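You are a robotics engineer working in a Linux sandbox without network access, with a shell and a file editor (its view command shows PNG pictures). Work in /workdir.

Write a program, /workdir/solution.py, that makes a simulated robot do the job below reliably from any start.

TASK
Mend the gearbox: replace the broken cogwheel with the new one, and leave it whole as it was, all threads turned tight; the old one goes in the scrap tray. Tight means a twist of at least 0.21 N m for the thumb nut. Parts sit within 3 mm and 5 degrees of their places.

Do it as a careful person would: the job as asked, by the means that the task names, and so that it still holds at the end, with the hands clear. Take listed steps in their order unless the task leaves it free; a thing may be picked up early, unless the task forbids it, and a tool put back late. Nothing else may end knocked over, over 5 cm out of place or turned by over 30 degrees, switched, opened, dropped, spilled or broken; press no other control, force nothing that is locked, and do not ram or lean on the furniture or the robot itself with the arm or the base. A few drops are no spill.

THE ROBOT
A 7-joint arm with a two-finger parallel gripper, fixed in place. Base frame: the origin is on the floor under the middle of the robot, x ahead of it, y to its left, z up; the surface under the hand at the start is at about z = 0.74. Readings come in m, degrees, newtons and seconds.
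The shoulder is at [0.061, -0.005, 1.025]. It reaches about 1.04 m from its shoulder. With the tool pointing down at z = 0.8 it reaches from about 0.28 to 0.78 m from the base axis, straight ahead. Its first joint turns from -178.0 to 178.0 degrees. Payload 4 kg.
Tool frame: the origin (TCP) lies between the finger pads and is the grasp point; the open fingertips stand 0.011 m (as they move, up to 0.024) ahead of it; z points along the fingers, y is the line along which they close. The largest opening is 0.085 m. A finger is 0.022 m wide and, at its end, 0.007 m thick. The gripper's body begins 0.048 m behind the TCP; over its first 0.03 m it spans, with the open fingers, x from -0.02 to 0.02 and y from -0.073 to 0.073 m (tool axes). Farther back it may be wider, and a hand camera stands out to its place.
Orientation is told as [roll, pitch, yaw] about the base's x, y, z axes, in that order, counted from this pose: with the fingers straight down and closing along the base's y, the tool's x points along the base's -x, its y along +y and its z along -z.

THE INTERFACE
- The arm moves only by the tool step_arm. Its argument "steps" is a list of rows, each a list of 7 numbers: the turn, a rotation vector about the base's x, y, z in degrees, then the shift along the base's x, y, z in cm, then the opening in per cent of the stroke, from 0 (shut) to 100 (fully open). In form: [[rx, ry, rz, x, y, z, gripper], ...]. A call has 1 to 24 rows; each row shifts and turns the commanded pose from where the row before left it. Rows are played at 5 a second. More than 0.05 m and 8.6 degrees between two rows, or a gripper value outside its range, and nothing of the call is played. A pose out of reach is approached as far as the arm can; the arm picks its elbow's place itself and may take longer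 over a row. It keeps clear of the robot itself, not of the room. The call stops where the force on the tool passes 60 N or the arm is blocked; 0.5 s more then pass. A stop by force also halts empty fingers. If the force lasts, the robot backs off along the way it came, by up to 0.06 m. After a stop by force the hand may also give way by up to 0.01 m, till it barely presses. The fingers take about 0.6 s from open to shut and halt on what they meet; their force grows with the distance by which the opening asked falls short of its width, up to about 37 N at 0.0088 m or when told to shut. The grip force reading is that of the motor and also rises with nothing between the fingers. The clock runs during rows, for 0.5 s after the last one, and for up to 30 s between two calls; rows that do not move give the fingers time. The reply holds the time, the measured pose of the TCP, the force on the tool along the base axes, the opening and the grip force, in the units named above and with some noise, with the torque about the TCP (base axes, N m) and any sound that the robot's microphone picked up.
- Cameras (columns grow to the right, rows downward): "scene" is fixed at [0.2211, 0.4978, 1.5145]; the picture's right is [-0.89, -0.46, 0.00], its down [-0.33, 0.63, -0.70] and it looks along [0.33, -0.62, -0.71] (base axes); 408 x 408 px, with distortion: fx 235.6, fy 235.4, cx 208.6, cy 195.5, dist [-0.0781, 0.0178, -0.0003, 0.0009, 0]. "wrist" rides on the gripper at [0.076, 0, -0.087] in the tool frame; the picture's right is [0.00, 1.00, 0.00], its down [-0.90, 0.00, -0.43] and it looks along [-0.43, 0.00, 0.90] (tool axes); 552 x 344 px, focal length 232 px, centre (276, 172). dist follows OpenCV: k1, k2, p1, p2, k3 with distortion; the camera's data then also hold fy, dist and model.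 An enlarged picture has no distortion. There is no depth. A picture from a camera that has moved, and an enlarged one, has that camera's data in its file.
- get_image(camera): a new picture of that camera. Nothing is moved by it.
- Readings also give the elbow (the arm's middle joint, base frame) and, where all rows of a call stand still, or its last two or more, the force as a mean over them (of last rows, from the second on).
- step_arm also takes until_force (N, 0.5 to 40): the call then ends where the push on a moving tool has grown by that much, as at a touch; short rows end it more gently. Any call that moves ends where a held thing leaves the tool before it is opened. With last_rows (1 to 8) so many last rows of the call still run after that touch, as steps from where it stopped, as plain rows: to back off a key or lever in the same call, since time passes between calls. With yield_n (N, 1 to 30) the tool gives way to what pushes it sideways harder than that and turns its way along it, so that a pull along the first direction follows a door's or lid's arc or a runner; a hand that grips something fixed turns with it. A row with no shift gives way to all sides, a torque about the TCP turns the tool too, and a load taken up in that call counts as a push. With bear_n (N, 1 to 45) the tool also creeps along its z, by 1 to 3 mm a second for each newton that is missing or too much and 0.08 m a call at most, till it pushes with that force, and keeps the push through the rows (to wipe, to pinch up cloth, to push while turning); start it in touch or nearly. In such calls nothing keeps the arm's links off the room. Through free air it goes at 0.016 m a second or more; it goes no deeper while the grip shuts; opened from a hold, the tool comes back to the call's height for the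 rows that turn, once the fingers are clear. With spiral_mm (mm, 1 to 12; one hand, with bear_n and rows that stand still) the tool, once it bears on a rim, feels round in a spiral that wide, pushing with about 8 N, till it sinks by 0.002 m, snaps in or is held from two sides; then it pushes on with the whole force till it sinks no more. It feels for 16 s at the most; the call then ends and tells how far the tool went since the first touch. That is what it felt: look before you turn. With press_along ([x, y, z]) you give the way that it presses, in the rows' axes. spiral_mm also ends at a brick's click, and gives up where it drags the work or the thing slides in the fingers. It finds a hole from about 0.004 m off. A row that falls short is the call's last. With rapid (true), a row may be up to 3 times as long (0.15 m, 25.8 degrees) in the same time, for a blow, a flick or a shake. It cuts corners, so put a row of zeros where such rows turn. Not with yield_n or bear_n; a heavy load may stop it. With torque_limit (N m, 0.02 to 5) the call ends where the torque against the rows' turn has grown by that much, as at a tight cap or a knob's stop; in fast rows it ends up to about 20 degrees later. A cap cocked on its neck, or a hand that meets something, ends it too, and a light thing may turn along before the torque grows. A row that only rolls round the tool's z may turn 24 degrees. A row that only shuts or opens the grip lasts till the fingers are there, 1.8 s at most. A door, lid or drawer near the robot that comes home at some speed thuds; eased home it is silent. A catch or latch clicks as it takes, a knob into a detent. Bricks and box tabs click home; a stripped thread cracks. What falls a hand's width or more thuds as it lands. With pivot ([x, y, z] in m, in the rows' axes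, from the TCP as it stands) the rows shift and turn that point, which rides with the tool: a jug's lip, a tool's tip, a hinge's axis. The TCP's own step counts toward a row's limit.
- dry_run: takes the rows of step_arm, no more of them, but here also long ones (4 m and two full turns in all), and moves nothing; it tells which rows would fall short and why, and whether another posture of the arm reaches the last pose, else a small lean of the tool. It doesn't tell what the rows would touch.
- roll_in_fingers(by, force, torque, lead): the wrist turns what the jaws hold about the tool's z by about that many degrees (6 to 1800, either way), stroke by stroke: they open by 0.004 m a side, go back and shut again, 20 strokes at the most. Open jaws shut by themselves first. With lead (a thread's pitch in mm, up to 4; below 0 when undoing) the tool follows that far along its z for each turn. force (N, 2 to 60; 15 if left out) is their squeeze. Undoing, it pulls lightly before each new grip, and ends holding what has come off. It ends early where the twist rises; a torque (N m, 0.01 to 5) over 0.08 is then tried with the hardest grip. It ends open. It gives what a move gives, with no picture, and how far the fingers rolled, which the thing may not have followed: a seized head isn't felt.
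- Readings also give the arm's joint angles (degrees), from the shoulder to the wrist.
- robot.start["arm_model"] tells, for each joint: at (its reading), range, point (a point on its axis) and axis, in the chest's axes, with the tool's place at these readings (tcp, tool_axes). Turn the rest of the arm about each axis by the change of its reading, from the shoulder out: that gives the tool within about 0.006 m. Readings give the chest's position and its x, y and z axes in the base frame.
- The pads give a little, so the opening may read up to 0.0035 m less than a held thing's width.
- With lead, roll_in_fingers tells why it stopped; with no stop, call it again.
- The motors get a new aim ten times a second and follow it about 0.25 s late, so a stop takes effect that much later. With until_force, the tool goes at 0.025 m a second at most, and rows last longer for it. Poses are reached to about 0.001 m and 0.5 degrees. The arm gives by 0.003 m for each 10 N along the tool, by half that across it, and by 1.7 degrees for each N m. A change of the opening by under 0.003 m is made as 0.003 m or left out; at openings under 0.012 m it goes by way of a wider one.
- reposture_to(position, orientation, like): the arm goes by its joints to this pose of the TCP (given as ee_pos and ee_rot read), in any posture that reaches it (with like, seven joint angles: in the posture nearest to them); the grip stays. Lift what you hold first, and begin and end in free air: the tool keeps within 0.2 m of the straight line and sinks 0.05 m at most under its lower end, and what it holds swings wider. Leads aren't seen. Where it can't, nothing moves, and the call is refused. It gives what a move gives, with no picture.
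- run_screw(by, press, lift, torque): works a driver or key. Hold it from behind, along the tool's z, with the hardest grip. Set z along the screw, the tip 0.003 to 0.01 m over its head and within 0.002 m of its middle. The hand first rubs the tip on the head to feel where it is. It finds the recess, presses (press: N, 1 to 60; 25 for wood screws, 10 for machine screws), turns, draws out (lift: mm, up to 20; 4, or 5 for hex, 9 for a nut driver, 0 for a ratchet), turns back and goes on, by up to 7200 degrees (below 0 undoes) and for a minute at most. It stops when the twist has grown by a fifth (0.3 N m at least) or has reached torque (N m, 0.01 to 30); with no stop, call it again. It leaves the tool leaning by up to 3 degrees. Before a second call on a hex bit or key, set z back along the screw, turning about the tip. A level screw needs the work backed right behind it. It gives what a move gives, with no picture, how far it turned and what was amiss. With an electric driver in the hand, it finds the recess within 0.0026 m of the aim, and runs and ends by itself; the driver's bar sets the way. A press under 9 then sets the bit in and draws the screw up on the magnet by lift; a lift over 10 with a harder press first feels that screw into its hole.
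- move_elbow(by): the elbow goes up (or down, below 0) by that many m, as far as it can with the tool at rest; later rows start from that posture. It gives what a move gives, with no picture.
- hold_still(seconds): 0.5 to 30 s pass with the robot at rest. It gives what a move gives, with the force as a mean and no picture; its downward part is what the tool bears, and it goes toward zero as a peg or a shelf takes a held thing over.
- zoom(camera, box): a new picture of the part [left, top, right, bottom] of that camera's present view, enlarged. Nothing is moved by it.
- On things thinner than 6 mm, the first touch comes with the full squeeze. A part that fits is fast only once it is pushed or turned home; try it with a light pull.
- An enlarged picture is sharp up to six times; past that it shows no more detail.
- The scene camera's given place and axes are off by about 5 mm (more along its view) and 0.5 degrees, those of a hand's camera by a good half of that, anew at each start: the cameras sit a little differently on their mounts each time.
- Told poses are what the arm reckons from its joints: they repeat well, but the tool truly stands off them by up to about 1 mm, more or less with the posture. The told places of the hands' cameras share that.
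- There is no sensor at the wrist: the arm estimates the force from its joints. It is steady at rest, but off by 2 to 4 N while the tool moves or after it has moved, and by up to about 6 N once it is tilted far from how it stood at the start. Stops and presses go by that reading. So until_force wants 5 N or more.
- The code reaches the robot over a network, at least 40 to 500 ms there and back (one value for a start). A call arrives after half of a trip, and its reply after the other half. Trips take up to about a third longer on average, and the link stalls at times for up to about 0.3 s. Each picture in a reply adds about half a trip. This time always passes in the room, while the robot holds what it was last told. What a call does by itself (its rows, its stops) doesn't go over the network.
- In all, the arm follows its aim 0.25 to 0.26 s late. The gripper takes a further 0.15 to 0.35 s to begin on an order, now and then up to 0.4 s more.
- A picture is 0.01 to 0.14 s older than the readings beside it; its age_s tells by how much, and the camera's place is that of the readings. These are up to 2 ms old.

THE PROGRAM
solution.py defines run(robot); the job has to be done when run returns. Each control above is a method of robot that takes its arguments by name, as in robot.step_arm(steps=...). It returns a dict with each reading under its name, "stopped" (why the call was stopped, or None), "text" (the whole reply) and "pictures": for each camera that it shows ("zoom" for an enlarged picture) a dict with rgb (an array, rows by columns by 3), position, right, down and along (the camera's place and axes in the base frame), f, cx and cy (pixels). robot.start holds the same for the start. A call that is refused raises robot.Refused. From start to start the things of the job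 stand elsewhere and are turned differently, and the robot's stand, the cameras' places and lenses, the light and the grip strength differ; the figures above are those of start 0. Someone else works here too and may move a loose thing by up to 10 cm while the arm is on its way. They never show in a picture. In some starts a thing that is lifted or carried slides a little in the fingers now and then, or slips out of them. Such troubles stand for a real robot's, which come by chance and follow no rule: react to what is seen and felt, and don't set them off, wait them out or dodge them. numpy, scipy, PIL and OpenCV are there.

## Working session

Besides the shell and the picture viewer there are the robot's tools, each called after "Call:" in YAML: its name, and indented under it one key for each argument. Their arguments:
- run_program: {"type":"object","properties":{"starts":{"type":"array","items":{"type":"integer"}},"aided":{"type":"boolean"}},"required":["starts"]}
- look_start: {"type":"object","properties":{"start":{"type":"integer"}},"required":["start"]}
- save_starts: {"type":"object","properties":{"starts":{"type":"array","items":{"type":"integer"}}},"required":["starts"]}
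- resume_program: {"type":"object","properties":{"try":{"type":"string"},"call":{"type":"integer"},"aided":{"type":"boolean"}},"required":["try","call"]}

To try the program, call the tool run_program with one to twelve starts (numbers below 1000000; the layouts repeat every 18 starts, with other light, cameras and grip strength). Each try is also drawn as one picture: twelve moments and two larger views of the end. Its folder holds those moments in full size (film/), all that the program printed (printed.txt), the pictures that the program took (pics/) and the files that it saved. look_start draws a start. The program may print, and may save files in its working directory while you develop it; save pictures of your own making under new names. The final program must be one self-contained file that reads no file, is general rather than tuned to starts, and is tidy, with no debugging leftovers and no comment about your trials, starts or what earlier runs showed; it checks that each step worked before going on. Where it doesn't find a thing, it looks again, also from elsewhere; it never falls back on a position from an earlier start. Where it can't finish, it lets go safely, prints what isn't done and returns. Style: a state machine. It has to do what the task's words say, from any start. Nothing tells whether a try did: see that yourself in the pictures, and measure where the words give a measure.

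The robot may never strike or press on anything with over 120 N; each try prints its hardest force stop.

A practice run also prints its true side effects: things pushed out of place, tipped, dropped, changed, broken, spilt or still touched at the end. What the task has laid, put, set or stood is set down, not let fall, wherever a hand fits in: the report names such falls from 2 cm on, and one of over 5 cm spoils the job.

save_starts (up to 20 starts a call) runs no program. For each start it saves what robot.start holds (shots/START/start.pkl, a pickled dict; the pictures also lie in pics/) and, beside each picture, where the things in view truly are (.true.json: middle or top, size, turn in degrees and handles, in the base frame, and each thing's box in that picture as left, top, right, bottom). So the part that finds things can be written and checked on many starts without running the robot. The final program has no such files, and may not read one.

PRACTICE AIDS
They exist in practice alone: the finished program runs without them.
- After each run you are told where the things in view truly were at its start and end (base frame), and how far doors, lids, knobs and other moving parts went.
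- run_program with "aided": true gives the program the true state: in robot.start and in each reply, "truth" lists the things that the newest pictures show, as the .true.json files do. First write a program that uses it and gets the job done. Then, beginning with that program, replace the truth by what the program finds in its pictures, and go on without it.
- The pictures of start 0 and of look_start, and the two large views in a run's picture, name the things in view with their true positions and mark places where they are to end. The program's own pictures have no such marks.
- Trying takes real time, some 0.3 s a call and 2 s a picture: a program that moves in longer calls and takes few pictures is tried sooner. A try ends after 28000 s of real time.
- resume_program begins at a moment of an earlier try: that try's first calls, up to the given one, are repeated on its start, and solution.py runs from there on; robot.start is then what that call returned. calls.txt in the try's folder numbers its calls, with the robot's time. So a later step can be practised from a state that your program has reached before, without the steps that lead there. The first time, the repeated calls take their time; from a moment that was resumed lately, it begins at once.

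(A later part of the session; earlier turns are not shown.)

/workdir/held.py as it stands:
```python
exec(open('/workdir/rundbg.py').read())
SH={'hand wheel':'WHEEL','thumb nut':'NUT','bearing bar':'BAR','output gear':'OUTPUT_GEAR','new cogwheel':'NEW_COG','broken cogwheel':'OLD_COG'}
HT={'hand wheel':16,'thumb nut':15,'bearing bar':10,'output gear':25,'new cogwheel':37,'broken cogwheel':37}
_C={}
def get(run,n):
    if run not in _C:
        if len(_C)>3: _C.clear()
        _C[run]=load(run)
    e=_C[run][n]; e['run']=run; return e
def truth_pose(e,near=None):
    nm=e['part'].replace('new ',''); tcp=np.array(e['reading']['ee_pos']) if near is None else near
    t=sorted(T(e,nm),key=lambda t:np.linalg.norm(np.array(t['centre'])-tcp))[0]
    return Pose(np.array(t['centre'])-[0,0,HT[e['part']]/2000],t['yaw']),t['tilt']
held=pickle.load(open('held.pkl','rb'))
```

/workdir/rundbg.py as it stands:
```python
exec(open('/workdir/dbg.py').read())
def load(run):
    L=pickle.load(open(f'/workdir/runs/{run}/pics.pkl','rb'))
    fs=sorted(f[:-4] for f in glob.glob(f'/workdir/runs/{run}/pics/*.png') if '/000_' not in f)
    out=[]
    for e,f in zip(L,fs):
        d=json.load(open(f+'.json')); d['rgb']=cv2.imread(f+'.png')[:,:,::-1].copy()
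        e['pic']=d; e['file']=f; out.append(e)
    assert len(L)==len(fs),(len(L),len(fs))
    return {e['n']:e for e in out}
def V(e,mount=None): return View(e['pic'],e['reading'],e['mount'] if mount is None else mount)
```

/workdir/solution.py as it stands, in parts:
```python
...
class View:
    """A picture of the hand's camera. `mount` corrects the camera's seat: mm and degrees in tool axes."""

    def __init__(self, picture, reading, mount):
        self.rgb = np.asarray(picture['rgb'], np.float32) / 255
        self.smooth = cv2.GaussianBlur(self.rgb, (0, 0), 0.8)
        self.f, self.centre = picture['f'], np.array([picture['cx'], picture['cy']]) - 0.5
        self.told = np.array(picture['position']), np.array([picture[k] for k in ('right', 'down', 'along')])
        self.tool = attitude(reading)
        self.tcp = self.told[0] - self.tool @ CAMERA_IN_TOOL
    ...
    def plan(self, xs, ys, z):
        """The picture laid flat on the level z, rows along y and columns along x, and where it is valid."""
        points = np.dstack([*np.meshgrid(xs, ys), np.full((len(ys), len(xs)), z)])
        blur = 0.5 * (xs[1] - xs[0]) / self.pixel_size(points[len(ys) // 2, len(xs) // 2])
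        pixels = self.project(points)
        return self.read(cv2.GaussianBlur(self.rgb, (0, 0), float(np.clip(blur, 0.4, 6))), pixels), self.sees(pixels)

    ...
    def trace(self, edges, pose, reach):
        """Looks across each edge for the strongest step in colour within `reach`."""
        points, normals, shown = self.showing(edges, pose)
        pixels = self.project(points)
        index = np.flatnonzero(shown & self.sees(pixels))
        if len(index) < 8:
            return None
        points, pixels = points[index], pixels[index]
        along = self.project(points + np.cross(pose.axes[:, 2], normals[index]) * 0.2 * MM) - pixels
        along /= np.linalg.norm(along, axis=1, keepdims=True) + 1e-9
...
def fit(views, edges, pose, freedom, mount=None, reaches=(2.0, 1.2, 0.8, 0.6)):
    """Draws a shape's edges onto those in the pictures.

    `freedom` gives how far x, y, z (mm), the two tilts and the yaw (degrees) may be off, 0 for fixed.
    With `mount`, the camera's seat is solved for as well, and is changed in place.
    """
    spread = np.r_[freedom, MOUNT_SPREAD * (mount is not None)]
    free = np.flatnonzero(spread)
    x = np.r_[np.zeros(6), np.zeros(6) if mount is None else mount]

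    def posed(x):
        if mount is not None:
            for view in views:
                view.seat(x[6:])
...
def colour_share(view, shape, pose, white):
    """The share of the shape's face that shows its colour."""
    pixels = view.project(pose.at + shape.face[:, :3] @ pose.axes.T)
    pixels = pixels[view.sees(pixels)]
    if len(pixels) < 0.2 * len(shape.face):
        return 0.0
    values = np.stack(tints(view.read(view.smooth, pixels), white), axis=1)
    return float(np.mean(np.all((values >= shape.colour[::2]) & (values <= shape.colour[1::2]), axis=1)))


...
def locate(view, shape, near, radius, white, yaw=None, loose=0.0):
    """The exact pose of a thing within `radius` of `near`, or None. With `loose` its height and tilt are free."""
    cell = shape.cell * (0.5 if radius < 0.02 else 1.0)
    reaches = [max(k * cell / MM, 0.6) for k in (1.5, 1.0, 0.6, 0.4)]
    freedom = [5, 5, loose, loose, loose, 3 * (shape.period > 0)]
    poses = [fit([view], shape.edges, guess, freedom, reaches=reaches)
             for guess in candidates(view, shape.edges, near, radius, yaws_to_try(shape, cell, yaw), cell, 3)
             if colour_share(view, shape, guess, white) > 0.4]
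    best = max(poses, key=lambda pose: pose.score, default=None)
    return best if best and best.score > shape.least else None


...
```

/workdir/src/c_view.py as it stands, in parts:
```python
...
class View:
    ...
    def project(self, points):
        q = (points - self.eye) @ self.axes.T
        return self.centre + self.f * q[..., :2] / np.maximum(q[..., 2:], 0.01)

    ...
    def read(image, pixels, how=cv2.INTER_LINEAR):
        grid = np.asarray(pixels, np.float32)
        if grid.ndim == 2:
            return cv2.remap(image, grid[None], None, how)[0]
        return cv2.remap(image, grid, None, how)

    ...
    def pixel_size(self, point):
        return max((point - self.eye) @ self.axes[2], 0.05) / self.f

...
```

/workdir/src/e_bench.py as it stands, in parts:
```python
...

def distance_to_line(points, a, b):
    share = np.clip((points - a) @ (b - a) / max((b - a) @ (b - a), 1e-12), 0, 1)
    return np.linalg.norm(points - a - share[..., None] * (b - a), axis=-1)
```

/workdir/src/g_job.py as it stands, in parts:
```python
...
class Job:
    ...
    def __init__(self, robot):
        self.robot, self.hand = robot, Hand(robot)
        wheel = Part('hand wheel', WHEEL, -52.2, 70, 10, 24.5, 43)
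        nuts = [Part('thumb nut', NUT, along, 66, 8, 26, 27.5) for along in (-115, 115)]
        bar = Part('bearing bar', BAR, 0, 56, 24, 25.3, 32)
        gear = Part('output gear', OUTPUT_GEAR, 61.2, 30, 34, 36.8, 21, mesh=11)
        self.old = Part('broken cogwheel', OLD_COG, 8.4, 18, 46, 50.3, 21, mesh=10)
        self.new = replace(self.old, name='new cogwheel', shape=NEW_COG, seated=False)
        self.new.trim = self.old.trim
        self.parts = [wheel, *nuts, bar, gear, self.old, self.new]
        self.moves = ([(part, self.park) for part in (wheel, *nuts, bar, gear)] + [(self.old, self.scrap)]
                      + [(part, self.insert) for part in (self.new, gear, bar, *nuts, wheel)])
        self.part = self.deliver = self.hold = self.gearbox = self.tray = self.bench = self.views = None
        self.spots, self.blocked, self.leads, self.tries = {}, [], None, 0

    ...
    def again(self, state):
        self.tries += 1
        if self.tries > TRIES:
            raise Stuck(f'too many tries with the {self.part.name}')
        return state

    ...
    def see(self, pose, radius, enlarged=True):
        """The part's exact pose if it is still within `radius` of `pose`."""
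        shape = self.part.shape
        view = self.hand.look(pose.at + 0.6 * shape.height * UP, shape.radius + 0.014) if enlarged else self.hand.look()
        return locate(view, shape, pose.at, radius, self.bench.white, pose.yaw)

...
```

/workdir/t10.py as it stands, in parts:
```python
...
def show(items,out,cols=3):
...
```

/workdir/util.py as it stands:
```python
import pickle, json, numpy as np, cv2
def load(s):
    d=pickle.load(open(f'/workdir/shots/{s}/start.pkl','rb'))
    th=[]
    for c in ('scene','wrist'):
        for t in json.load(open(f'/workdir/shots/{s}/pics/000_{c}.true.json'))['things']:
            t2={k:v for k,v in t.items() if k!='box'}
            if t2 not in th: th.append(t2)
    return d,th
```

```bash
cd /workdir && grep -h DROP runs/020_*/log.txt | sed 's/DROP //; s/\.0//g' | sort -s -k1,2 | cut -d'[' -f1,2 | tr '\n' ';' | sed 's/bearing //g; s/broken cogwheel/old/g; s/new cogwheel/new/g; s/output //g; s/thumb //g; s/hand //g'
```

```text
bar pin 1.7 -> [0, 0, 61] 0 ;bar move 1.1 -> [0, 5, 75] 35 ;bar move 3.1 -> [33, 63, 14] 39 ;bar move 1.6 -> [15, -74, 17] 174 ;bar near 4.3 -> [0, -4, 75] 36 ;bar pin 0.9 -> [-1, 1, 61] 0 ;bar pin 1.9 -> [-1, 1, 61] 0 ;bar move 3.9 -> [25, -18, 61] 0 ;bar near 32.6 -> [32, -18, 61] 0 ;bar near 23.8 -> [-30, 48, 20] 163 ;bar near 39.5 -> [-27, -66, 17] 22 ;bar move 1.9 -> [-17, 79, 13] 35 ;old move 3.2 -> [-45, -71, 31] 18 ;old near 42.5 -> [-22, 152, 21] 140 ;old move 4 -> [-13, -45, 37] 0 ;old near 10.8 -> [1, 40, 37] 0 ;old move 1.4 -> [13, -47, 37] 0 ;old near 36 -> [18, 55, 36] 7 ;old move 2 -> [-1, 62, 33] 21 ;old pin 2 -> [8, -0, 37] 0 ;old move 2.8 -> [-5, -65, 32] 20 ;wheel move 1.2 -> [-16, -127, 8] 0 ;wheel near 21.5 -> [-41, 105, 8] 0 ;wheel move 1.5 -> [-65, 137, 8] 0 ;wheel pin 0.1 -> [-51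, 1, 79] 0 ;wheel near 25 -> [-89, -170, 8] 180 ;wheel near 28.6 -> [-36, -77, 8] 180 ;wheel pin 2.9 -> [-53, -0, 79] 0 ;wheel move 2.4 -> [-63, 97, 8] 180 ;wheel near 6.7 -> [-40, -2, 83] 30 ;wheel pin 0.8 -> [-52, -1, 79] 0 ;wheel move 3.3 -> [577, -577, -732] 180 ;wheel move 3 -> [-87, 80, 8] 180 ;wheel move 3.7 -> [-71, -98, 8] 180 ;new move 3.2 -> [-33, 56, 46] 59 ;new move 2.5 -> [-10, 27, 61] 45 ;new move 2.3 -> [14, 71, 31] 18 ;new near 30.8 -> [-5, 128, 18] 180 ;new pin 2.7 -> [10, 0, 97] 18 ;new pin 2.9 -> [24, 10, 73] 53 ;new move 1.2 -> [-6, -44, 37] 0 ;new move 1.6 -> [-5, 43, 37] 0 ;new near 37.9 -> [49, 105, 18] 180 ;new near 40.2 -> [36, 41, 46] 33 ;gear near 32.7 -> [91, -25, 57] 59 ;gear move 1.5 -> [44, -71, 24] 19 ;gear move 1.8 -> [63, -24, 56] 56 ;gear near 44.7 -> [70, -41, 30] 180 ;nut move 2.4 -> [-162, 38, 7] 0 ;nut move 3.7 -> [-229, 69, 7] 0 ;nut pin 2.9 -> [103, 124, 13] 90 ;nut move 3.2 -> [-85, 135, 7] 180 ;nut move 2 -> [187, -31, 13] 90 ;nut move 1.2 -> [465, -343, -727] 90 ;nut move 2 -> [114, -95, 7] 0 ;nut move 2.4 -> [195, -90, 13] 90 ;nut move 1.4 -> [-105, -10, 75] 12 ;nut near 4.5 -> [196, 5, 7] 0 ;nut move 1.6 -> [168, -22, 7] 180 ;nut move 2.2 -> [-113, 86, 13] 90 ;nut near 15 -> [100, -10, 74] 0 ;nut pin 2.6 -> [-109, 3, 77] 39 ;nut move 1.8 -> [45, -206, 7] 180 ;nut near 37 -> [-182, -30, 7] 180 ;nut move 3.5 -> [202, 84, 7] 180 ;nut pin 2.9 -> [114, 41, 26] 180 ;
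```

```bash
cd /workdir && cat > drops.py <<'EOF'
exec(open('/workdir/held.py').read())
import os
DR=[]
for run in sorted(os.listdir('/workdir/runs')):
    if os.path.exists(f'/workdir/runs/{run}/drops.pkl') and run[:3]=='020':
        for d in pickle.load(open(f'/workdir/runs/{run}/drops.pkl','rb')):
            d['run']=run
            if d['truth'] and d['truth']['centre'][2]>0.7: DR.append(d)
def dviews(d): return [V(get(d['run'],n)) for n in d['ns']]
def crop(v,c,half,size=200):
    px=v.project(np.array(c)); h=half/v.pixel_size(np.array(c)); k=size/2/h
    M=np.array([[k,0,size/2-k*px[0]],[0,k,size/2-k*px[1]]])
    return M
EOF
cat > t15.py <<'EOF'
exec(open('/workdir/drops.py').read())
rows=[]; seen={}
for i,d in enumerate(DR):
    t=d['truth']['tilt']; key=(d['part'].replace('broken','new'),'flip' if t>120 else 'side' if t>70 else 'tilt' if t>25 else '')
    if not key[1] or seen.get(key,0)>=(2 if key==('thumb nut','flip') or key[1]=='side' else 1): continue
    seen[key]=seen.get(key,0)+1
    shape=globals()[SH[d['part']]]
    ims=[]
    for v in dviews(d):
        im=cv2.warpAffine((v.rgb[:,:,::-1]*255).astype(np.uint8),crop(v,d['truth']['centre'],min(shape.radius,0.07)+0.02),(200,200),flags=cv2.INTER_CUBIC); ims.append(im)
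    cv2.putText(ims[0],f"{i} {d['part']} {t}",(4,14),0,0.45,(0,0,255),1); rows.append(np.hstack(ims))
if len(rows)%2: rows.append(rows[0]*0)
cv2.imwrite('v/a.png',np.vstack([np.hstack(rows[i:i+2]) for i in range(0,len(rows),2)])); print(len(DR))
EOF
python3 t15.py
```

```text
64
```

View /workdir/v/a.png

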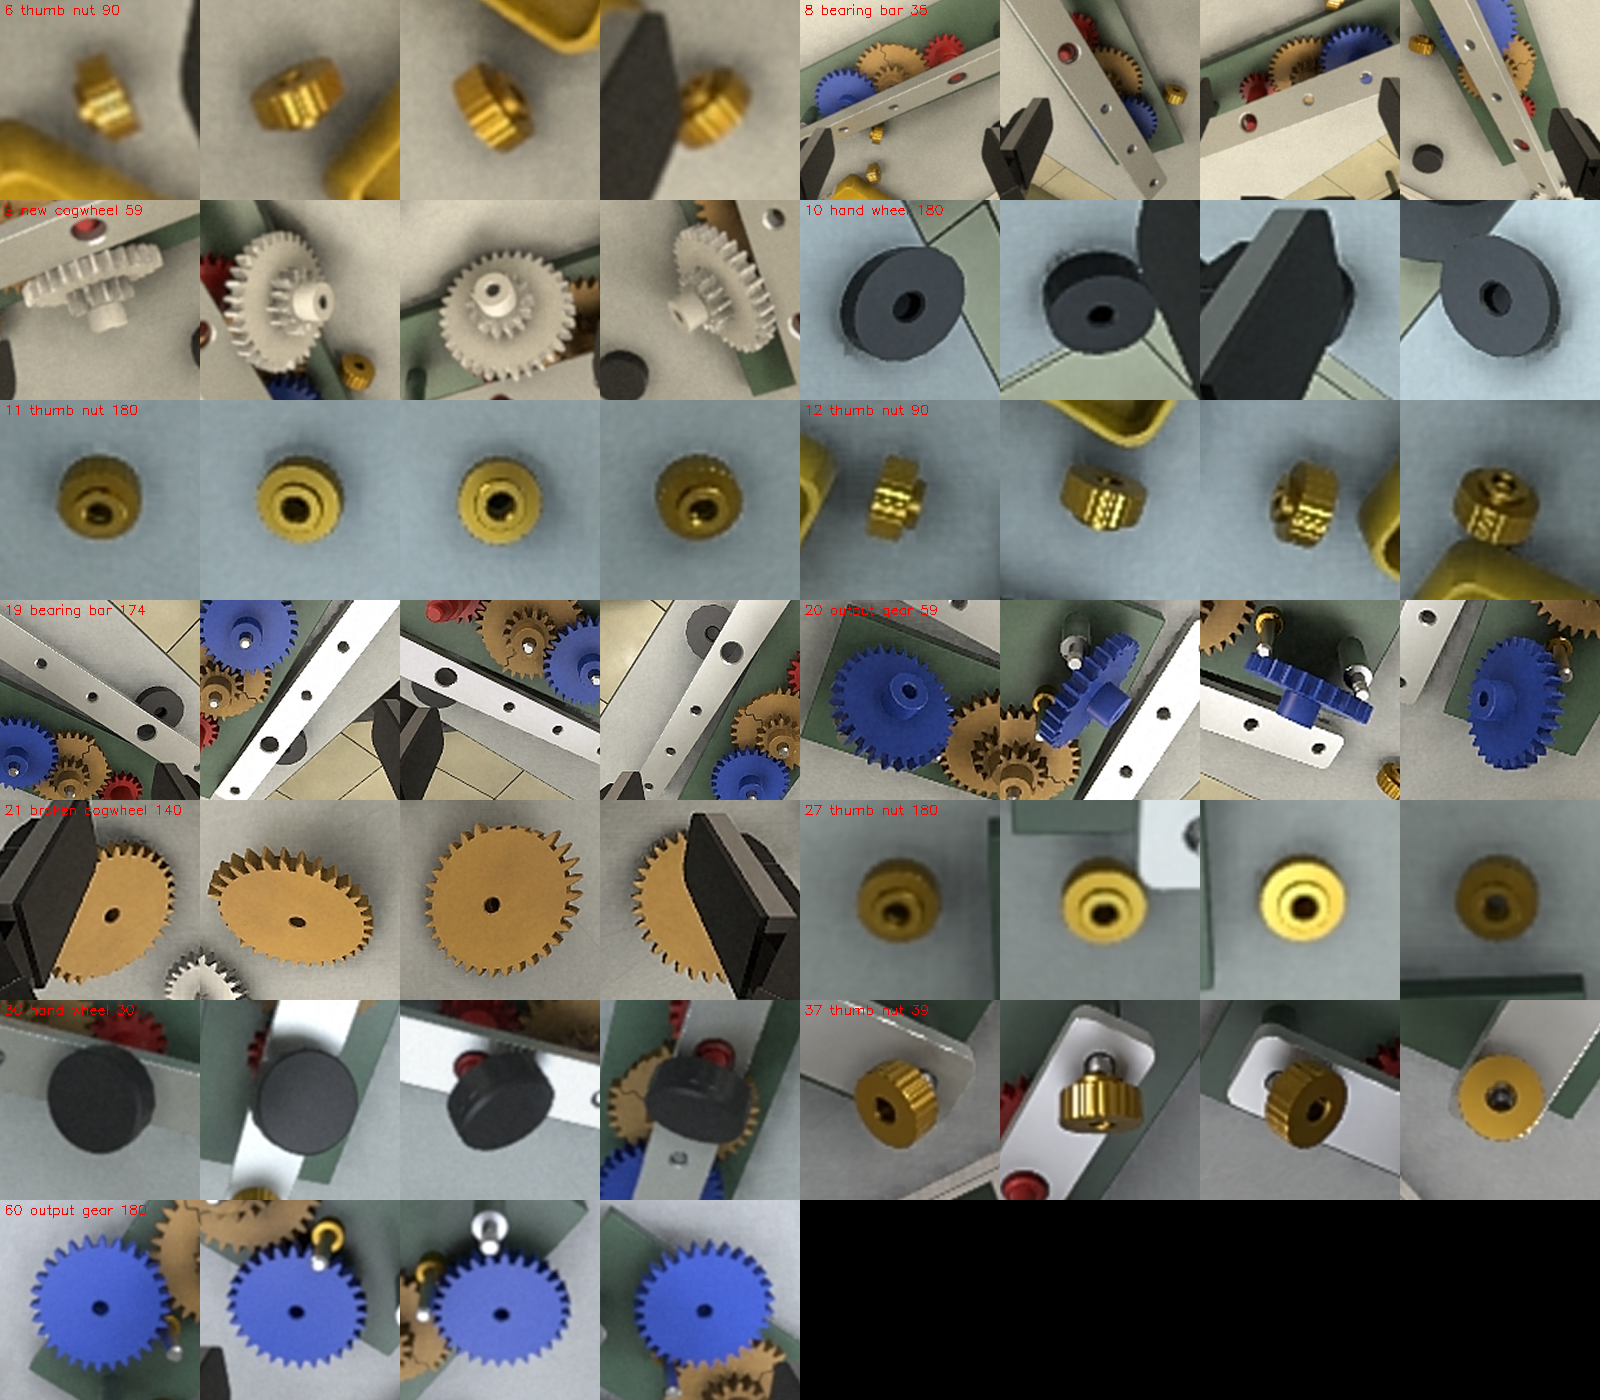

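```bash
cd /workdir && python3 - <<'EOF'
import pickle,glob,numpy as np
d=pickle.load(open(sorted(glob.glob('shots/*/start.pkl'))[0],'rb')); m=d['arm_model']
for k,v in m.items(): print(k,v)
EOF
cat kin.py | head -30; grep -h "^    #" runs/019_*/log.txt | grep -o "j \[.*\]" | cut -d']' -f1 | tr -d 'j[,' | awk '{if($3>mx)mx=$3; if($3<mn)mn=$3} END{print mn,mx}'; cp -r src src_v1
```

```text
at [10.4, 12.36, 25.28, 85.53, -5.31, 83.29, -165.02]
range [[-175.0, 175.0], [-126.0, 126.0], [-175.0, 175.0], [2.0, 145.0], [-175.0, 175.0], [-117.0, 117.0], [-175.0, 175.0]]
point [[0.06, 0.0, -0.1284], [0.061, -0.0053, 0.0], [0.1064, -0.0034, 0.2055], [0.1523, 0.0109, 0.4104], [0.3538, -0.0365, 0.3855], [0.4555, -0.0636, 0.3731], [0.4556, -0.0633, 0.2057]]
axis [[0.0, 0.0, 1.0], [-0.1805, 0.9836, 0.0], [-0.2105, -0.0386, -0.9768], [0.2471, 0.9647, -0.0914], [-0.9594, 0.2568, 0.1168], [0.2586, 0.966, 0.0005], [-0.0001, -0.0004, 1.0]]
slides [False, False, False, False, False, False, False]
tcp [0.4556, -0.0632, 0.0636]
tool_axes [[-1.0, 0.0001, -0.0001], [0.0001, 1.0, 0.0004], [0.0001, 0.0004, -1.0]]
from util import *
from scipy.spatial.transform import Rotation as Rot
from scipy.optimize import least_squares
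R0=np.diag([-1.,1.,-1.])
d,_=load(17); M=d['arm_model']; chest=np.array(d['chest position'])
at=np.array(M['at']); P=np.array(M['point']); A=np.array(M['axis']); rg=np.array(M['range'])
def fk(q,pts=False):
    R=np.eye(3); t=np.zeros(3); o=[]
    for i in range(7):
        o.append(R@P[i]+t+chest)
        r=Rot.from_rotvec(A[i]/np.linalg.norm(A[i])*(q[i]-at[i]),degrees=True).as_matrix()
        t=R@(P[i]-r@P[i])+t; R=R@r
    if pts: return np.array(o)
    return R@M['tcp']+t+chest, R@np.array(M['tool_axes']).T
def maxr(z,lean=0,j4=2):
    def f(x):
        p,R=fk([0,x[0],0,j4,0,x[1],0]); return [p[2]-z,R[0,2]-np.sin(np.radians(lean))]
    x=least_squares(f,[70,90]).x; return fk([0,x[0],0,j4,0,x[1],0])[0][0],x
if __name__=='__main__':
    print(fk([0,0,0,0,0,0,0],True).round(3),fk([0]*7)[0])
    for z in (0.76,0.79,0.81,0.83,0.85,0.87,0.9,0.95,1.05):
        print(z,[ (l,round(maxr(z,l)[0],3)) for l in (0,5,10,15)],[round(maxr(z,0,j)[0],3) for j in (5,10,15,20,30)],maxr(z)[1].round())
-132.0 134.0
```

```bash
cd /workdir && cat > src/a_head.py <<'EOF'
"""Mends the gearbox: takes it apart, scraps the broken cogwheel, fits the new one and puts it together again."""
from copy import copy
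from dataclasses import dataclass, replace
from functools import cached_property

import cv2
import numpy as np
from scipy import ndimage
from scipy.spatial.transform import Rotation

MM = 0.001
TABLE = 0.740
TRAVEL = TABLE + 0.132
UP = np.array([0.0, 0.0, 1.0])
DOWN = np.diag([-1.0, 1.0, -1.0])
CAMERA_IN_TOOL = np.array([0.0763, 0.0, -0.0865])
CAMERA_AXES = np.array([[0.0, 1.0, 0.0], [-0.9028, 0.0, -0.43], [-0.43, 0.0, 0.9028]])
MOUNT_SPREAD = np.array([3.0, 3.0, 4.0, 0.4, 0.4, 0.4])


# Geometry. Angles are in degrees; a tilt is a turn about a level axis.

def turn(vector):
    return Rotation.from_rotvec(vector, degrees=True).as_matrix()


def spin(yaw):
    return turn([0.0, 0.0, yaw])


def tilted(tilt):
    return turn([tilt[0], tilt[1], 0.0])


def tilt_of(up):
    """The tilt that takes the vertical to `up`."""
    axis = np.array([-up[1], up[0] + 1e-12])
    size = np.linalg.norm(axis)
    return axis / size * np.degrees(np.arctan2(size, up[2]))


def angle_between(a, b):
    """How far two sets of axes are turned against each other."""
    return np.degrees(np.arccos(np.clip((np.sum(a * b, axis=(-2, -1)) - 1) / 2, -1, 1)))


def heading(vector):
    return np.degrees(np.arctan2(vector[1], vector[0]))


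def nearest(angle, period, to):
    return angle + period * round((to - angle) / period)


def at_height(point, z):
    return np.array([point[0], point[1], z])


def distance_to_line(points, a, b):
    share = np.clip((points - a) @ (b - a) / max((b - a) @ (b - a), 1e-12), 0, 1)
    return np.linalg.norm(points - a - share[..., None] * (b - a), axis=-1)


def tool_axes(yaw, tilt):
    return tilted(tilt) @ spin(yaw) @ DOWN


def yaw_and_tilt(axes, about_yaw):
    tilt = tilt_of(-axes[:, 2])
    return nearest(heading(-(tilted(tilt).T @ axes)[:, 0]), 360, about_yaw), tilt


def attitude(reading):
    return Rotation.from_euler('xyz', reading['ee_rot'], degrees=True).as_matrix() @ DOWN


def tip_ahead(width):
    """How far the fingertips stand ahead of the TCP at this opening."""
    return np.sqrt(0.05706 ** 2 - (width / 2 - 0.005) ** 2) - 0.032


class Pose:
    """A place and its axes. Of a thing in a picture, `score` is the share of its `count` edge points that were met."""

    def __init__(self, at, axes=np.eye(3), score=0.0, count=0):
        self.at, self.axes, self.score, self.count = np.array(at, float), axes, score, count

    def __matmul__(self, inner):
        return Pose(self.at + self.axes @ inner.at, self.axes @ inner.axes, inner.score, inner.count)

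    @property
    def inverse(self):
        return Pose(-self.at @ self.axes, self.axes.T)

    @property
    def yaw(self):
        return heading(self.axes[:, 0])

    @property
    def slope(self):
        return np.linalg.norm(tilt_of(self.axes[:, 2]))

    def point(self, along, up=0.0, across=0.0):
        return self.at + self.axes @ np.array([along, across, up]) * MM
EOF
cat > src/b_shapes.py <<'EOF'


# Shapes are lists of edge points: x, y, z over the foot, the outward normal of the edge's wall, the side on which
# the edge shows (ALWAYS; NEAR: where its wall faces the camera; FAR: where it faces away), and from where it is seen.
ALWAYS, NEAR, FAR = 0, 1, -1
ANYWHERE, ABOVE, BELOW = 0, 1, -1


def ring(radius, z, side=ALWAYS, seen=ABOVE, at=0.0, count=40):
    angle = np.arange(count) * 2 * np.pi / count
    return np.array([[(at + radius * c) * MM, radius * s * MM, z * MM, c, s, side, seen]
                     for c, s in zip(np.cos(angle), np.sin(angle))])


def rectangle(length, width, z, side=ALWAYS, corner=6.0):
    rows = []
    for sign in (1, -1):
        rows += [[x * MM, sign * width / 2 * MM, z * MM, 0, sign, side, ABOVE]
                 for x in np.linspace(corner - length / 2, length / 2 - corner, int(length / 6))]
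        rows += [[sign * length / 2 * MM, y * MM, z * MM, sign, 0, side, ABOVE]
                 for y in np.linspace(corner - width / 2, width / 2 - corner, int(width / 4))]
    return np.array(rows)


def teeth(count, z):
    pitch = 1.25 * count
    tooth = [(pitch - 1.6, 1.78, 0.05), (pitch + 0.8, 1.15, 0.35)]
    rows = []
    for k in range(count):
        frame = spin(360 * k / count)[:2, :2]
        for radius, half, slope in tooth:
            rows += [[*(frame @ [radius * MM, sign * half * MM]), z * MM,
                      *(frame @ [slope, sign * np.sqrt(1 - slope ** 2)]), ALWAYS, ABOVE] for sign in (1, -1)]
        gap = spin(360 * (k + 0.5) / count)[:2, 0]
        rows.append([*(gap * (pitch - 3.03) * MM), z * MM, *gap, ALWAYS, ABOVE])
    return np.array(rows)


def hub(z):
    return np.vstack([ring(10.65, z), ring(4.5, z, NEAR, count=24), ring(4.9, z, FAR, count=24)])


def drum(radius, bottom, top):
    return np.vstack([ring(radius, top, FAR), ring(radius, top, NEAR, ANYWHERE),
                      ring(radius, bottom, FAR, BELOW), ring(radius, bottom, NEAR, ANYWHERE)])


def shifted(edges, along, up):
    return edges + [along * MM, 0, up * MM, 0, 0, 0, 0]


@dataclass(frozen=True, eq=False)
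class Shape:
    """How a thing looks."""
    edges: np.ndarray
    face: np.ndarray           # points that show its colour
    colour: tuple              # bounds of log(red/green), log(blue/green) and the brightness
    period: float              # the turn after which it looks the same, 0 if it is round
    cell: float                # the grid on which it is looked for
    mark: np.ndarray = None    # a round feature by which it is found when it has fallen
    steepest: float = 0.0      # the slope up to which it is looked for then
    faintest: float = 0.2      # the lowest score of a sighting
    least: float = 0.55        # the lowest score of an exact fit

    @cached_property
    def radius(self):
        return np.linalg.norm(self.edges[:, :2], axis=1).max()

    @cached_property
    def height(self):
        return self.edges[:, 2].max()


YELLOW = (-0.05, 0.45, -2.5, -0.2, 0.1, 1.1)
PLATE = Shape(np.vstack([rectangle(275.2, 99.8, 18, FAR), rectangle(274.6, 99.2, 0, NEAR)]), rectangle(255, 86, 18),
              (-0.5, -0.05, -0.4, -0.01, 0.08, 0.65), 180, 4 * MM, faintest=0.07, least=0.4)
TRAY = Shape(np.vstack([rectangle(139.5, 124, 29, FAR, 10), rectangle(132, 116.5, 30, FAR, 10),
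                        rectangle(135, 119.5, 30, NEAR, 10)]), ring(50, 4),
             YELLOW, 180, 3 * MM, faintest=0.15, least=0.35)
BAR = Shape(np.vstack([rectangle(259.5, 31.9, 10), ring(9.65, 10, at=-52.2),
                       *(ring(5.15, 10, at=at, count=20) for at in (-115, 8.4, 61.2, 115))]), rectangle(240, 24, 10),
            (-0.2, 0.2, -0.25, 0.2, 0.2, 1.1), 360, 2 * MM, ring(9.65, 10, at=-52.2), 45)
NUT_EDGES = np.vstack([drum(13.6, 4, 15), ring(5.1, 15, count=20), ring(8, 0, seen=BELOW),
                       ring(5.1, 0, seen=BELOW, count=20)])
NUT = Shape(NUT_EDGES, ring(9, 10), YELLOW, 0, 1.2 * MM, NUT_EDGES, 180, faintest=0.12)
WHEEL_EDGES = np.vstack([ring(21.5, 14.5, FAR), ring(20.1, 16, NEAR, ANYWHERE), ring(21.5, 0.3, NEAR, ANYWHERE),
                         ring(21.5, 0.3, FAR, BELOW), ring(5.5, 0, seen=BELOW)])
WHEEL = Shape(WHEEL_EDGES, np.vstack([ring(16, 10), ring(6, 10)]), (-0.2, 0.2, -0.2, 0.25, 0.0, 0.48), 0, 1.2 * MM,
              WHEEL_EDGES, 180, faintest=0.1)
OUTPUT_GEAR = Shape(np.vstack([teeth(28, 9.5), hub(25)]), ring(26, 9.5), (-0.9, 0.05, 0.17, 2.0, 0.05, 1.1),
                    360 / 28, 1.2 * MM, hub(25), 70)
NEW_COG = Shape(np.vstack([teeth(32, 9.5), hub(37)]), ring(31, 9.5), (-0.09, 0.09, -0.1, 0.1, 0.3, 1.1),
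                360 / 32, 1.2 * MM, hub(37), 70)
OLD_COG = replace(NEW_COG, colour=(0.07, 0.45, -0.9, -0.12, 0.08, 0.8))
WHOLE_GEARBOX = np.vstack([PLATE.edges, shifted(BAR.edges[np.abs(BAR.edges[:, 0] - 0.02) < 0.06], 0, 56),
                           *(shifted(NUT.edges[NUT.edges[:, 2] > 0.01], along, 66) for along in (-115, 115)),
                           shifted(WHEEL.edges[WHEEL.edges[:, 2] > 0.01], -52.2, 70)])
EOF
cat > src/c_view.py <<'EOF'


def doubled(normals):
    """Directions as (cos, sin) of twice their angle, so that an edge counts the same from either side."""
    x, y = normals[..., 0], normals[..., 1]
    return np.stack([x * x - y * y, 2 * x * y], axis=-1)


def edge_field(image, valid):
    """The doubled direction of the edges in a picture, of length 1 where they are strong."""
    gradient = np.stack([cv2.Sobel(image, -1, *order) / 4 for order in ((1, 0), (0, 1))], axis=-1)
    weight = cv2.erode(valid.astype(np.uint8), None) / (np.sum(gradient ** 2, axis=(2, 3)) + 0.003)
    return (doubled(gradient).sum(axis=2) * weight[..., None]).astype(np.float32)


def match(field, offsets, normals, extent):
    """For each place in an edge field, how well edges at these offsets from it agree with the field."""
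    stencil = np.zeros((2 * extent + 1, 2 * extent + 1, 2), np.float32)
    column, row = np.clip(np.rint(offsets).astype(int) + extent, 0, 2 * extent).T
    np.add.at(stencil, (row, column), doubled(normals))
    return cv2.matchTemplate(field, stencil, cv2.TM_CCORR)


class View:
    """A picture of the hand's camera. `mount` corrects the camera's seat: mm and degrees in tool axes."""

    def __init__(self, picture, reading, mount):
        self.rgb = np.asarray(picture['rgb'], np.float32) / 255
        self.smooth = cv2.GaussianBlur(self.rgb, (0, 0), 0.8)
        self.f, self.centre = picture['f'], np.array([picture['cx'], picture['cy']]) - 0.5
        self.told = np.array(picture['position']), np.array([picture[k] for k in ('right', 'down', 'along')])
        self.tool = Pose(self.told[0] - attitude(reading) @ CAMERA_IN_TOOL, attitude(reading))
        self.seat(mount)
        self.clear = self.beside_fingers(reading['width'])

    def seat(self, mount):
        self.eye = self.told[0] + self.tool.axes @ mount[:3] * MM
        self.axes = self.told[1] @ turn(self.tool.axes @ mount[3:]).T

    def within(self, pose):
        """The same picture, reckoned in the frame of `pose`."""
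        other = copy(self)
        other.eye, other.axes = (self.eye - pose.at) @ pose.axes, self.axes @ pose.axes
        return other

    def project(self, points):
        q = (points - self.eye) @ self.axes.T
        return self.centre + self.f * q[..., :2] / np.maximum(q[..., 2:], 0.01)

    def beside_fingers(self, width):
        half, tip = width / 2, tip_ahead(width) + 0.0015
        sections = [(0.012, half, half + 0.009, tip), (0.012, half, half + 0.011, tip - 0.02),
                    (0.013, half, half + 0.022, tip - 0.038), (0.021, 0.012, 0.07, -0.052)]
        blocks = [[[x, sign * y, z] for dx, y0, y1, z in pair for x in (dx, -dx) for y in (y0, y1)]
                  for sign in (1, -1) for pair in zip(sections, sections[1:])]
        mask = np.ones(self.rgb.shape[:2], np.uint8)
        for corners in blocks + [[[x, y, -0.048] for x in (-0.03, 0.025) for y in (-0.04, 0.04)]]:
            pixels = self.project(self.tool.at + corners @ self.tool.axes.T)
            cv2.fillConvexPoly(mask, cv2.convexHull(pixels.astype(np.int32)), 0)
        mask[:2] = mask[-2:] = mask[:, :2] = mask[:, -2:] = 0
        return mask

    @cached_property
    def field(self):
        return cv2.GaussianBlur(edge_field(self.rgb, self.clear), (0, 0), 0.9)

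    @staticmethod
    def read(image, pixels, how=cv2.INTER_LINEAR):
        grid = np.asarray(pixels, np.float32)
        if grid.ndim == 2:
            return cv2.remap(image, grid[None], None, how)[0]
        return cv2.remap(image, grid, None, how)

    def sees(self, pixels):
        return self.read(self.clear, pixels, cv2.INTER_NEAREST) > 0

    def pixel_size(self, points):
        return np.maximum((points - self.eye) @ self.axes[2], 0.05) / self.f

    def plan(self, xs, ys, z):
        """The picture laid flat on the level z, rows along y and columns along x, and where it is valid."""
        points = np.dstack([*np.meshgrid(xs, ys), np.full((len(ys), len(xs)), z)])
        blur = 0.5 * (xs[1] - xs[0]) / self.pixel_size(points[len(ys) // 2, len(xs) // 2])
        pixels = self.project(points)
        return self.read(cv2.GaussianBlur(self.rgb, (0, 0), float(np.clip(blur, 0.4, 6))), pixels), self.sees(pixels)

    def showing(self, edges, pose):
        """The edges' points and normals at a pose (or at a stack of turns), and which of them the camera can see."""
        axes = np.swapaxes(pose.axes, -1, -2)
        points, normals = pose.at + edges[:, :3] @ axes, edges[:, 3:5] @ axes[..., :2, :]
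        facing = np.sum((self.eye - points) * normals, axis=-1) > 0
        open_to = np.sum((self.eye - points) * axes[..., 2:, :], axis=-1) * edges[:, 6] >= 0
        return points, normals, open_to & ((edges[:, 5] == ALWAYS) | (facing == (edges[:, 5] == NEAR)))

    def outline(self, edges, pose):
        """The edges in the picture: their pixels, their normals, and which of them show."""
        points, normals, shown = self.showing(edges, pose)
        pixels = self.project(points)
        along = self.project(points + np.cross(pose.axes[..., None, :, 2], normals) * 0.2 * MM) - pixels
        return pixels, along[..., ::-1] * [1, -1] / (np.linalg.norm(along, axis=-1, keepdims=True) + 1e-9), shown

    def trace(self, edges, pose, reach):
        """Looks across each edge for the strongest step in colour within `reach`."""
        pixels, across, shown = self.outline(edges, pose)
        index = np.flatnonzero(shown & self.sees(pixels))
        if len(index) < 8:
            return None
        pixels, across = pixels[index], across[index]
        size = self.pixel_size(pose.at + edges[index, :3] @ pose.axes.T)
        span = np.maximum(reach / size, 1.5)
        offsets = np.linspace(-1, 1, 25) * span[:, None]
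        line = pixels[:, None] + offsets[..., None] * across[:, None]

        def step(direction):
            ahead, behind = (self.read(self.smooth, line + s * direction[:, None]) for s in (1, -1))
            return np.linalg.norm(ahead - behind, axis=2)

        strength = np.maximum(step(across) - 0.7 * step(across[:, ::-1] * [1, -1]), 0) * self.sees(line)
        peak = np.zeros_like(strength)
        peak[:, 1:-1] = strength[:, 1:-1] * ((strength[:, 1:-1] >= strength[:, 2:])
                                             & (strength[:, 1:-1] > strength[:, :-2]))
        best = np.clip(np.argmax(np.sqrt(peak) * np.exp(-np.linspace(-1, 1, 25) ** 2), axis=1), 1, 23)
        rows = np.arange(len(best))
        a, b, c = (strength[rows, best + k] for k in (-1, 0, 1))
        offset = offsets[rows, best] + np.clip(0.5 * (a - c) / np.minimum(a - 2 * b + c, -1e-6), -1, 1) * span / 12
        weight = np.clip((peak[rows, best] - 0.012) / 0.04, 0, 1)
        return index, pixels + offset[:, None] * across, across, weight, size
EOF
cat > src/d_fit.py <<'EOF'


def fit(views, edges, pose, freedom, mount=None, reaches=(2.0, 1.2, 0.8, 0.6)):
    """Draws a shape's edges onto those in the pictures.

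    `freedom` gives how far the pose may be off along its axes (mm) and about them (degrees), 0 for fixed.
    With `mount`, the camera's seat is solved for as well, and is changed in place.
    """
    spread = np.r_[freedom, MOUNT_SPREAD * (mount is not None)]
    free = np.flatnonzero(spread)
    x = np.r_[np.zeros(6), np.zeros(6) if mount is None else mount]

    def posed(x):
        if mount is not None:
            for view in views:
                view.seat(x[6:])
        return pose @ Pose(x[:3] * MM, turn(x[3:6]))

    def misses(x):
        now = posed(x)
        points = now.at + edges[:, :3] @ now.axes.T
        return np.concatenate([np.sum((view.project(points[index]) - found) * across, axis=1) * size / MM
                               for view, (index, found, across, _, size) in traces])

    for reach in reaches:
        now = posed(x)
        traces = [(view, view.trace(edges, now, reach * MM)) for view in views]
        traces = [pair for pair in traces if pair[1] is not None]
        if not traces:
            return Pose(pose.at, pose.axes)
        weight = np.concatenate([t[3] for _, t in traces])
        grain = np.maximum(np.concatenate([t[4] for _, t in traces]) / MM * 0.5, 0.3)
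        for _ in range(3):
            miss = misses(x)
            slope = np.stack([(misses(x + 0.01 * np.eye(12)[k]) - miss) / 0.01 for k in free], axis=1)
            w = weight / (1 + (miss / np.maximum(grain, reach / 3)) ** 2) ** 2 / (2 * grain) ** 2
            x[free] -= np.linalg.solve(slope.T @ (slope * w[:, None]) + np.diag(spread[free] ** -2.0),
                                       slope.T @ (miss * w) + x[free] / spread[free] ** 2)
    result = posed(x)
    result.count = max(len(weight), 0.15 * len(edges))
    result.score = float(np.sum(weight * (np.abs(misses(x)) < 1.4 * grain)) / result.count)
    if mount is not None:
        mount[:] = x[6:]
    return result


def candidates(view, edges, near, radius, yaws, cell, count=1):
    """The poses within `radius` of `near`, on its level, at which most edges lie on edges of the picture."""
    view = view.within(near)
    extent = int(np.linalg.norm(edges[:, :2], axis=1).max() / cell) + 2
    half = int(radius / cell) + 1
    steps = np.arange(-half - extent, half + extent + 1) * cell
    total = np.zeros((len(yaws), 2 * half + 1, 2 * half + 1), np.float32)
    for z in np.unique(edges[:, 2]):
        field = edge_field(*view.plan(steps, steps, z))
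        for k, yaw in enumerate(yaws):
            points, normals, shown = view.showing(edges[edges[:, 2] == z], Pose(np.zeros(3), spin(yaw)))
            total[k] += match(field, points[shown, :2] / cell, normals[shown, :2], extent)
    best, which = total.max(axis=0), total.argmax(axis=0)
    poses = []
    for _ in range(count):
        row, column = np.unravel_index(np.argmax(best), best.shape)
        poses.append(near @ Pose(np.array([column - half, row - half, 0]) * cell, spin(yaws[which[row, column]]),
                                 best[row, column] / len(edges)))
        cv2.circle(best, (int(column), int(row)), max(3, int(0.01 / cell)), -1e9, -1)
    return poses


def tints(colours, white):
    relative = np.log((colours + 0.02) / (white + 0.02))
    return relative[..., 0] - relative[..., 1], relative[..., 2] - relative[..., 1], colours.mean(axis=-1)


def has_colour(colours, shape, white):
    values = np.stack(tints(colours, white), axis=-1)
    return np.all((values >= shape.colour[::2]) & (values <= shape.colour[1::2]), axis=-1)


def colour_share(view, shape, pose, white):
    """The share of the shape's face that shows its colour."""
    pixels = view.project(pose.at + shape.face[:, :3] @ pose.axes.T)
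    pixels = pixels[view.sees(pixels)]
    if len(pixels) < 0.2 * len(shape.face):
        return 0.0
    return float(np.mean(has_colour(view.read(view.smooth, pixels), shape, white)))


def yaws_to_try(shape, cell, turned=180):
    pace = np.degrees(1.5 * cell / shape.radius)
    if 2 * turned >= shape.period:
        return np.linspace(0, shape.period, int(shape.period / pace) + 1, endpoint=False)
    return np.arange(-int(turned / pace), int(turned / pace) + 1) * pace


def sightings(views, shape, white):
    """Places on the table where a thing of this shape and colour may stand, the likeliest first."""
    found = []
    for view in views:
        below = Pose([max(view.tool.at[0], 0.6), view.tool.at[1], TABLE])
        for pose in candidates(view, shape.edges, below, 0.26, yaws_to_try(shape, shape.cell), shape.cell, 8):
            pose.score *= colour_share(view, shape, pose, white)
            found.append(pose)
    kept = []
    for pose in sorted(found, key=lambda pose: -pose.score):
        if pose.score > shape.faintest and all(np.linalg.norm(pose.at - k.at) > shape.radius / 2 for k in kept):
            kept.append(pose)
    return kept


def locate(view, shape, near, radius, white, turned=6.5, loose=0.0):
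    """The exact pose of a thing within `radius` of `near`, or None. With `loose` its height and tilt are free."""
    cell = shape.cell * (0.5 if radius < 0.02 else 1.0)
    reaches = [max(k * cell / MM, 0.6) for k in (1.5, 1.0, 0.6, 0.4)]
    freedom = [5, 5, loose, loose, loose, 3 * (shape.period > 0)]
    poses = [fit([view], shape.edges, guess, freedom, reaches=reaches)
             for guess in [near] + candidates(view, shape.edges, near, radius, yaws_to_try(shape, cell, turned), cell, 3)
             if colour_share(view, shape, guess, white) > 0.4]
    best = max(poses, key=lambda pose: pose.score, default=None)
    return best if best and best.score > shape.least else None


def stances(pace, steepest):
    """Turns that tip a thing in all directions, about `pace` apart, by up to `steepest`."""
    turns = []
    for slope in np.linspace(0, steepest, int(steepest / pace) + 1):
        count = max(1, round(360 * np.sin(np.radians(slope)) / pace))
        turns += [slope * spin(360 * k / count)[:, 0] for k in range(count)]
    return turn(turns)


def mark_places(views, shape, near, radius, white, count):
    """The points in space round `near` where all views agree that they show the shape's mark."""
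    mark = shape.mark - np.r_[shape.mark[:, :3].mean(axis=0), 0, 0, 0, 0]
    steps = np.arange(-radius, radius, 2 * MM)
    grid = np.stack(np.meshgrid(near[0] + steps, near[1] + steps, TABLE + np.arange(4, 125, 2) * MM), axis=-1)
    votes = np.zeros(grid.shape[:3])
    for view in views:
        likeness = np.zeros(view.clear.shape, np.float32)
        for height in (0.005, 0.04, 0.075):
            middle = at_height(near, TABLE + height)
            pixels, normals, shown = view.outline(mark, Pose(middle, stances(22, shape.steepest)))
            offsets = pixels - view.project(middle)
            extent = int(np.abs(offsets).max()) + 1
            field = np.pad(view.field, ((extent, extent), (extent, extent), (0, 0)))
            for k in range(len(shown)):
                likeness = np.maximum(likeness, match(field, offsets[k, shown[k]], normals[k, shown[k]], extent))
        coloured = cv2.GaussianBlur(has_colour(view.smooth, shape, white).astype(np.float32), (0, 0), 6)
        likeness *= np.minimum(2 * coloured, 1)
        votes += view.read(likeness, view.project(grid).reshape(len(steps), -1, 2)).reshape(votes.shape)
    for _ in range(count):
        place = grid[np.unravel_index(np.argmax(votes), votes.shape)]
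        votes[np.linalg.norm(grid - place, axis=-1) < 0.014] = 0
        yield place


def fallen(views, shape, near, radius, white):
    """Poses, however it lies, that a thing round `near` may have; the likeliest first."""
    middle = shape.mark[:, :3].mean(axis=0)
    edges = (shape.edges - np.r_[middle, 0, 0, 0, 0])[::1 + (shape.period == 360)]
    tips = stances(5 if 0 < shape.period < 360 else 9, shape.steepest)
    turns = np.concatenate([tips @ spin(yaw) for yaw in yaws_to_try(shape, 1.2 * shape.cell)])
    found = []
    for place in mark_places(views, shape, near, radius, white, 6):
        support = np.zeros(len(turns))
        for view in views:
            pixels, normals, shown = view.outline(edges, Pose(place, turns))
            support += np.sum(np.sum(view.read(view.field, pixels) * doubled(normals), axis=2) * shown, axis=1)
        for _ in range(3):
            axes = turns[np.argmax(support)]
            support[turns[:, :, 2] @ axes[:, 2] > 0.97] = -np.inf
            pose = fit(views, shape.edges, Pose(place - axes @ middle, axes),
                       [5, 5, 5, 15, 15, 3 * (shape.period > 0)], reaches=(2.5, 2.0, 1.5, 1.0, 0.8))
            if pose.score > 0.45 and np.median([colour_share(view, shape, pose, white) for view in views]) > 0.4:
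                found.append(pose)
    return sorted(found, key=lambda pose: (0.4 - pose.score) * pose.count)
EOF
python3 - <<'EOF'
s=open('/workdir/src/e_bench.py').read()
i=s.index('\n\ndef distance_to_line'); open('/workdir/src/e_bench.py','w').write(s[:i])
EOF
cat > t16.py <<'EOF'
exec(open('/workdir/drops.py').read())
import sys
from multiprocessing import Pool
cv2.setNumThreads(1)
def one(i):
    d=DR[i]; vs=dviews(d); shape=globals()[SH[d['part']]]; white=get(d['run'],d['ns'][0])['white']; c=np.array(d['truth']['centre'])
    off=np.linalg.norm((c-d['last'])[:2])
    if off>0.125: return None
    t0=time.time(); F=fallen(vs,shape,d['last'],0.13,white); dt=time.time()-t0
    def err(p): return np.linalg.norm(p.point(0,shape.height*500)-c)*1000, p.slope-d['truth']['tilt']
    good=[k for k,p in enumerate(F) if err(p)[0]<3.5 and abs(err(p)[1])<6]
    s=f"{i} {d['part']} {d['truth']['tilt']} off{off*1000:.0f} {dt:.0f}s rank {good[:1]} "
    if good[:1]==[0]: s+=f"e{err(F[0])[0]:.1f}/{err(F[0])[1]:.0f} s{F[0].score:.2f} ev{(F[0].score-0.4)*F[0].count:.0f}"
    rest=[p for k,p in enumerate(F) if k not in good][:1]
    s+=''.join(f" | bad e{err(p)[0]:.0f} sl{p.slope:.0f} s{p.score:.2f} ev{(p.score-0.4)*p.count:.0f}" for p in rest)
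    return s
if __name__=='__main__':
    idx=[i for i,d in enumerate(DR) if len(sys.argv)<2 or any(a in d['part'] or a==str(i) for a in sys.argv[1:])]
    with Pool(2) as P: R=P.map(one,idx,4)
    for i,r in sorted(zip(idx,R),key=lambda q:DR[q[0]]['part']):
        if r: print(r)
EOF
time python3 t16.py
```

```text
7 bearing bar 0 off2 16s rank [0] e0.9/1 s0.80 ev300 | bad e1 sl6 s0.61 ev156
8 bearing bar 35 off28 16s rank [0] e1.9/2 s0.63 ev167
13 bearing bar 39 off34 17s rank [0] e0.5/-2 s0.61 ev176
19 bearing bar 174 off48 16s rank []  | bad e1 sl6 s0.82 ev350
28 bearing bar 36 off2 17s rank [0] e0.8/1 s0.52 ev100
33 bearing bar 0 off0 16s rank [] 
34 bearing bar 0 off1 18s rank [] 
39 bearing bar 0 off87 18s rank [] 
40 bearing bar 0 off5 16s rank [0] e0.4/0 s0.74 ev269
41 bearing bar 163 off44 16s rank []  | bad e1 sl18 s0.65 ev209
51 bearing bar 22 off34 16s rank [0] e3.2/0 s0.48 ev66
59 bearing bar 35 off28 17s rank [0] e0.9/-5 s0.63 ev196 | bad e2 sl46 s0.58 ev155
14 broken cogwheel 18 off14 10s rank [0] e0.2/-0 s0.70 ev270
43 broken cogwheel 0 off70 9s rank [0] e0.8/1 s0.79 ev341
44 broken cogwheel 0 off36 10s rank [0] e0.6/0 s0.75 ev315
45 broken cogwheel 0 off8 10s rank [0] e0.7/0 s0.75 ev309
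46 broken cogwheel 7 off26 10s rank [0] e0.8/-0 s0.75 ev312
53 broken cogwheel 21 off4 10s rank [0] e1.1/0 s0.68 ev254
61 broken cogwheel 0 off3 9s rank [0] e0.4/0 s0.74 ev305
62 broken cogwheel 20 off34 10s rank [0] e0.8/-0 s0.72 ev291
0 hand wheel 0 off105 18s rank [0] e1.5/0 s0.84 ev97
1 hand wheel 0 off84 17s rank [] 
2 hand wheel 0 off93 18s rank []  | bad e108 sl100 s0.47 ev27
3 hand wheel 0 off1 18s rank []  | bad e92 sl89 s0.47 ev21
16 hand wheel 180 off58 18s rank [0] e0.9/-3 s0.79 ev151 | bad e91 sl74 s0.51 ev27
23 hand wheel 0 off4 19s rank [] 
24 hand wheel 180 off64 19s rank [0] e1.1/-1 s0.83 ev169 | bad e67 sl91 s0.48 ev28
30 hand wheel 30 off6 19s rank [] 
36 hand wheel 0 off1 18s rank [] 
48 hand wheel 180 off38 18s rank [0] e1.4/-3 s0.77 ev143
57 hand wheel 180 off18 19s rank [0] e0.4/-0 s0.86 ev182 | bad e69 sl94 s0.47 ev26
9 new cogwheel 59 off26 10s rank [] 
15 new cogwheel 45 off45 10s rank [0] e1.2/-1 s0.78 ev328
22 new cogwheel 18 off6 10s rank [0] e0.6/-0 s0.87 ev422
29 new cogwheel 180 off124 10s rank [] 
35 new cogwheel 18 off4 9s rank [0] e0.9/-0 s0.75 ev311
47 new cogwheel 53 off14 10s rank [0] e0.8/2 s0.45 ev42
54 new cogwheel 0 off15 10s rank [0] e1.2/0 s0.71 ev277
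55 new cogwheel 0 off11 10s rank [0] e1.3/1 s0.79 ev346
56 new cogwheel 180 off105 10s rank [] 
63 new cogwheel 33 off10 10s rank [] 
20 output gear 59 off8 9s rank [0] e0.5/0 s0.65 ev188
42 output gear 19 off29 10s rank [0] e0.7/0 s0.74 ev278
52 output gear 56 off32 9s rank [0] e1.9/-0 s0.51 ev90
60 output gear 180 off47 9s rank [] 
4 thumb nut 0 off11 16s rank []  | bad e5 sl179 s0.53 ev62
6 thumb nut 90 off122 15s rank []  | bad e88 sl84 s0.47 ev24
11 thumb nut 180 off60 16s rank [0] e0.3/-2 s0.77 ev177 | bad e0 sl173 s0.65 ev120
12 thumb nut 90 off45 16s rank []  | bad e50 sl99 s0.46 ev26
17 thumb nut 0 off35 16s rank []  | bad e5 sl177 s0.61 ev98
18 thumb nut 90 off103 16s rank [0] e0.7/0 s0.66 ev95 | bad e4 sl155 s0.46 ev27
25 thumb nut 12 off28 16s rank [0] e0.6/1 s0.81 ev130 | bad e4 sl167 s0.52 ev55
26 thumb nut 0 off76 17s rank []  | bad e5 sl177 s0.59 ev88
27 thumb nut 180 off32 16s rank [0] e1.3/-1 s0.74 ev161 | bad e164 sl50 s0.56 ev49
31 thumb nut 90 off51 16s rank []  | bad e4 sl156 s0.48 ev39
32 thumb nut 0 off3 16s rank []  | bad e118 sl55 s0.61 ev82
37 thumb nut 39 off5 16s rank [] 
49 thumb nut 180 off42 16s rank [0] e2.3/-2 s0.60 ev96 | bad e3 sl164 s0.51 ev53
50 thumb nut 180 off32 16s rank [0] e1.7/-0 s0.65 ev120 | bad e2 sl171 s0.58 ev83
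58 thumb nut 180 off39 17s rank [] 
real	7m9.602s
user	13m39.874s
sys	0m29.807s
```

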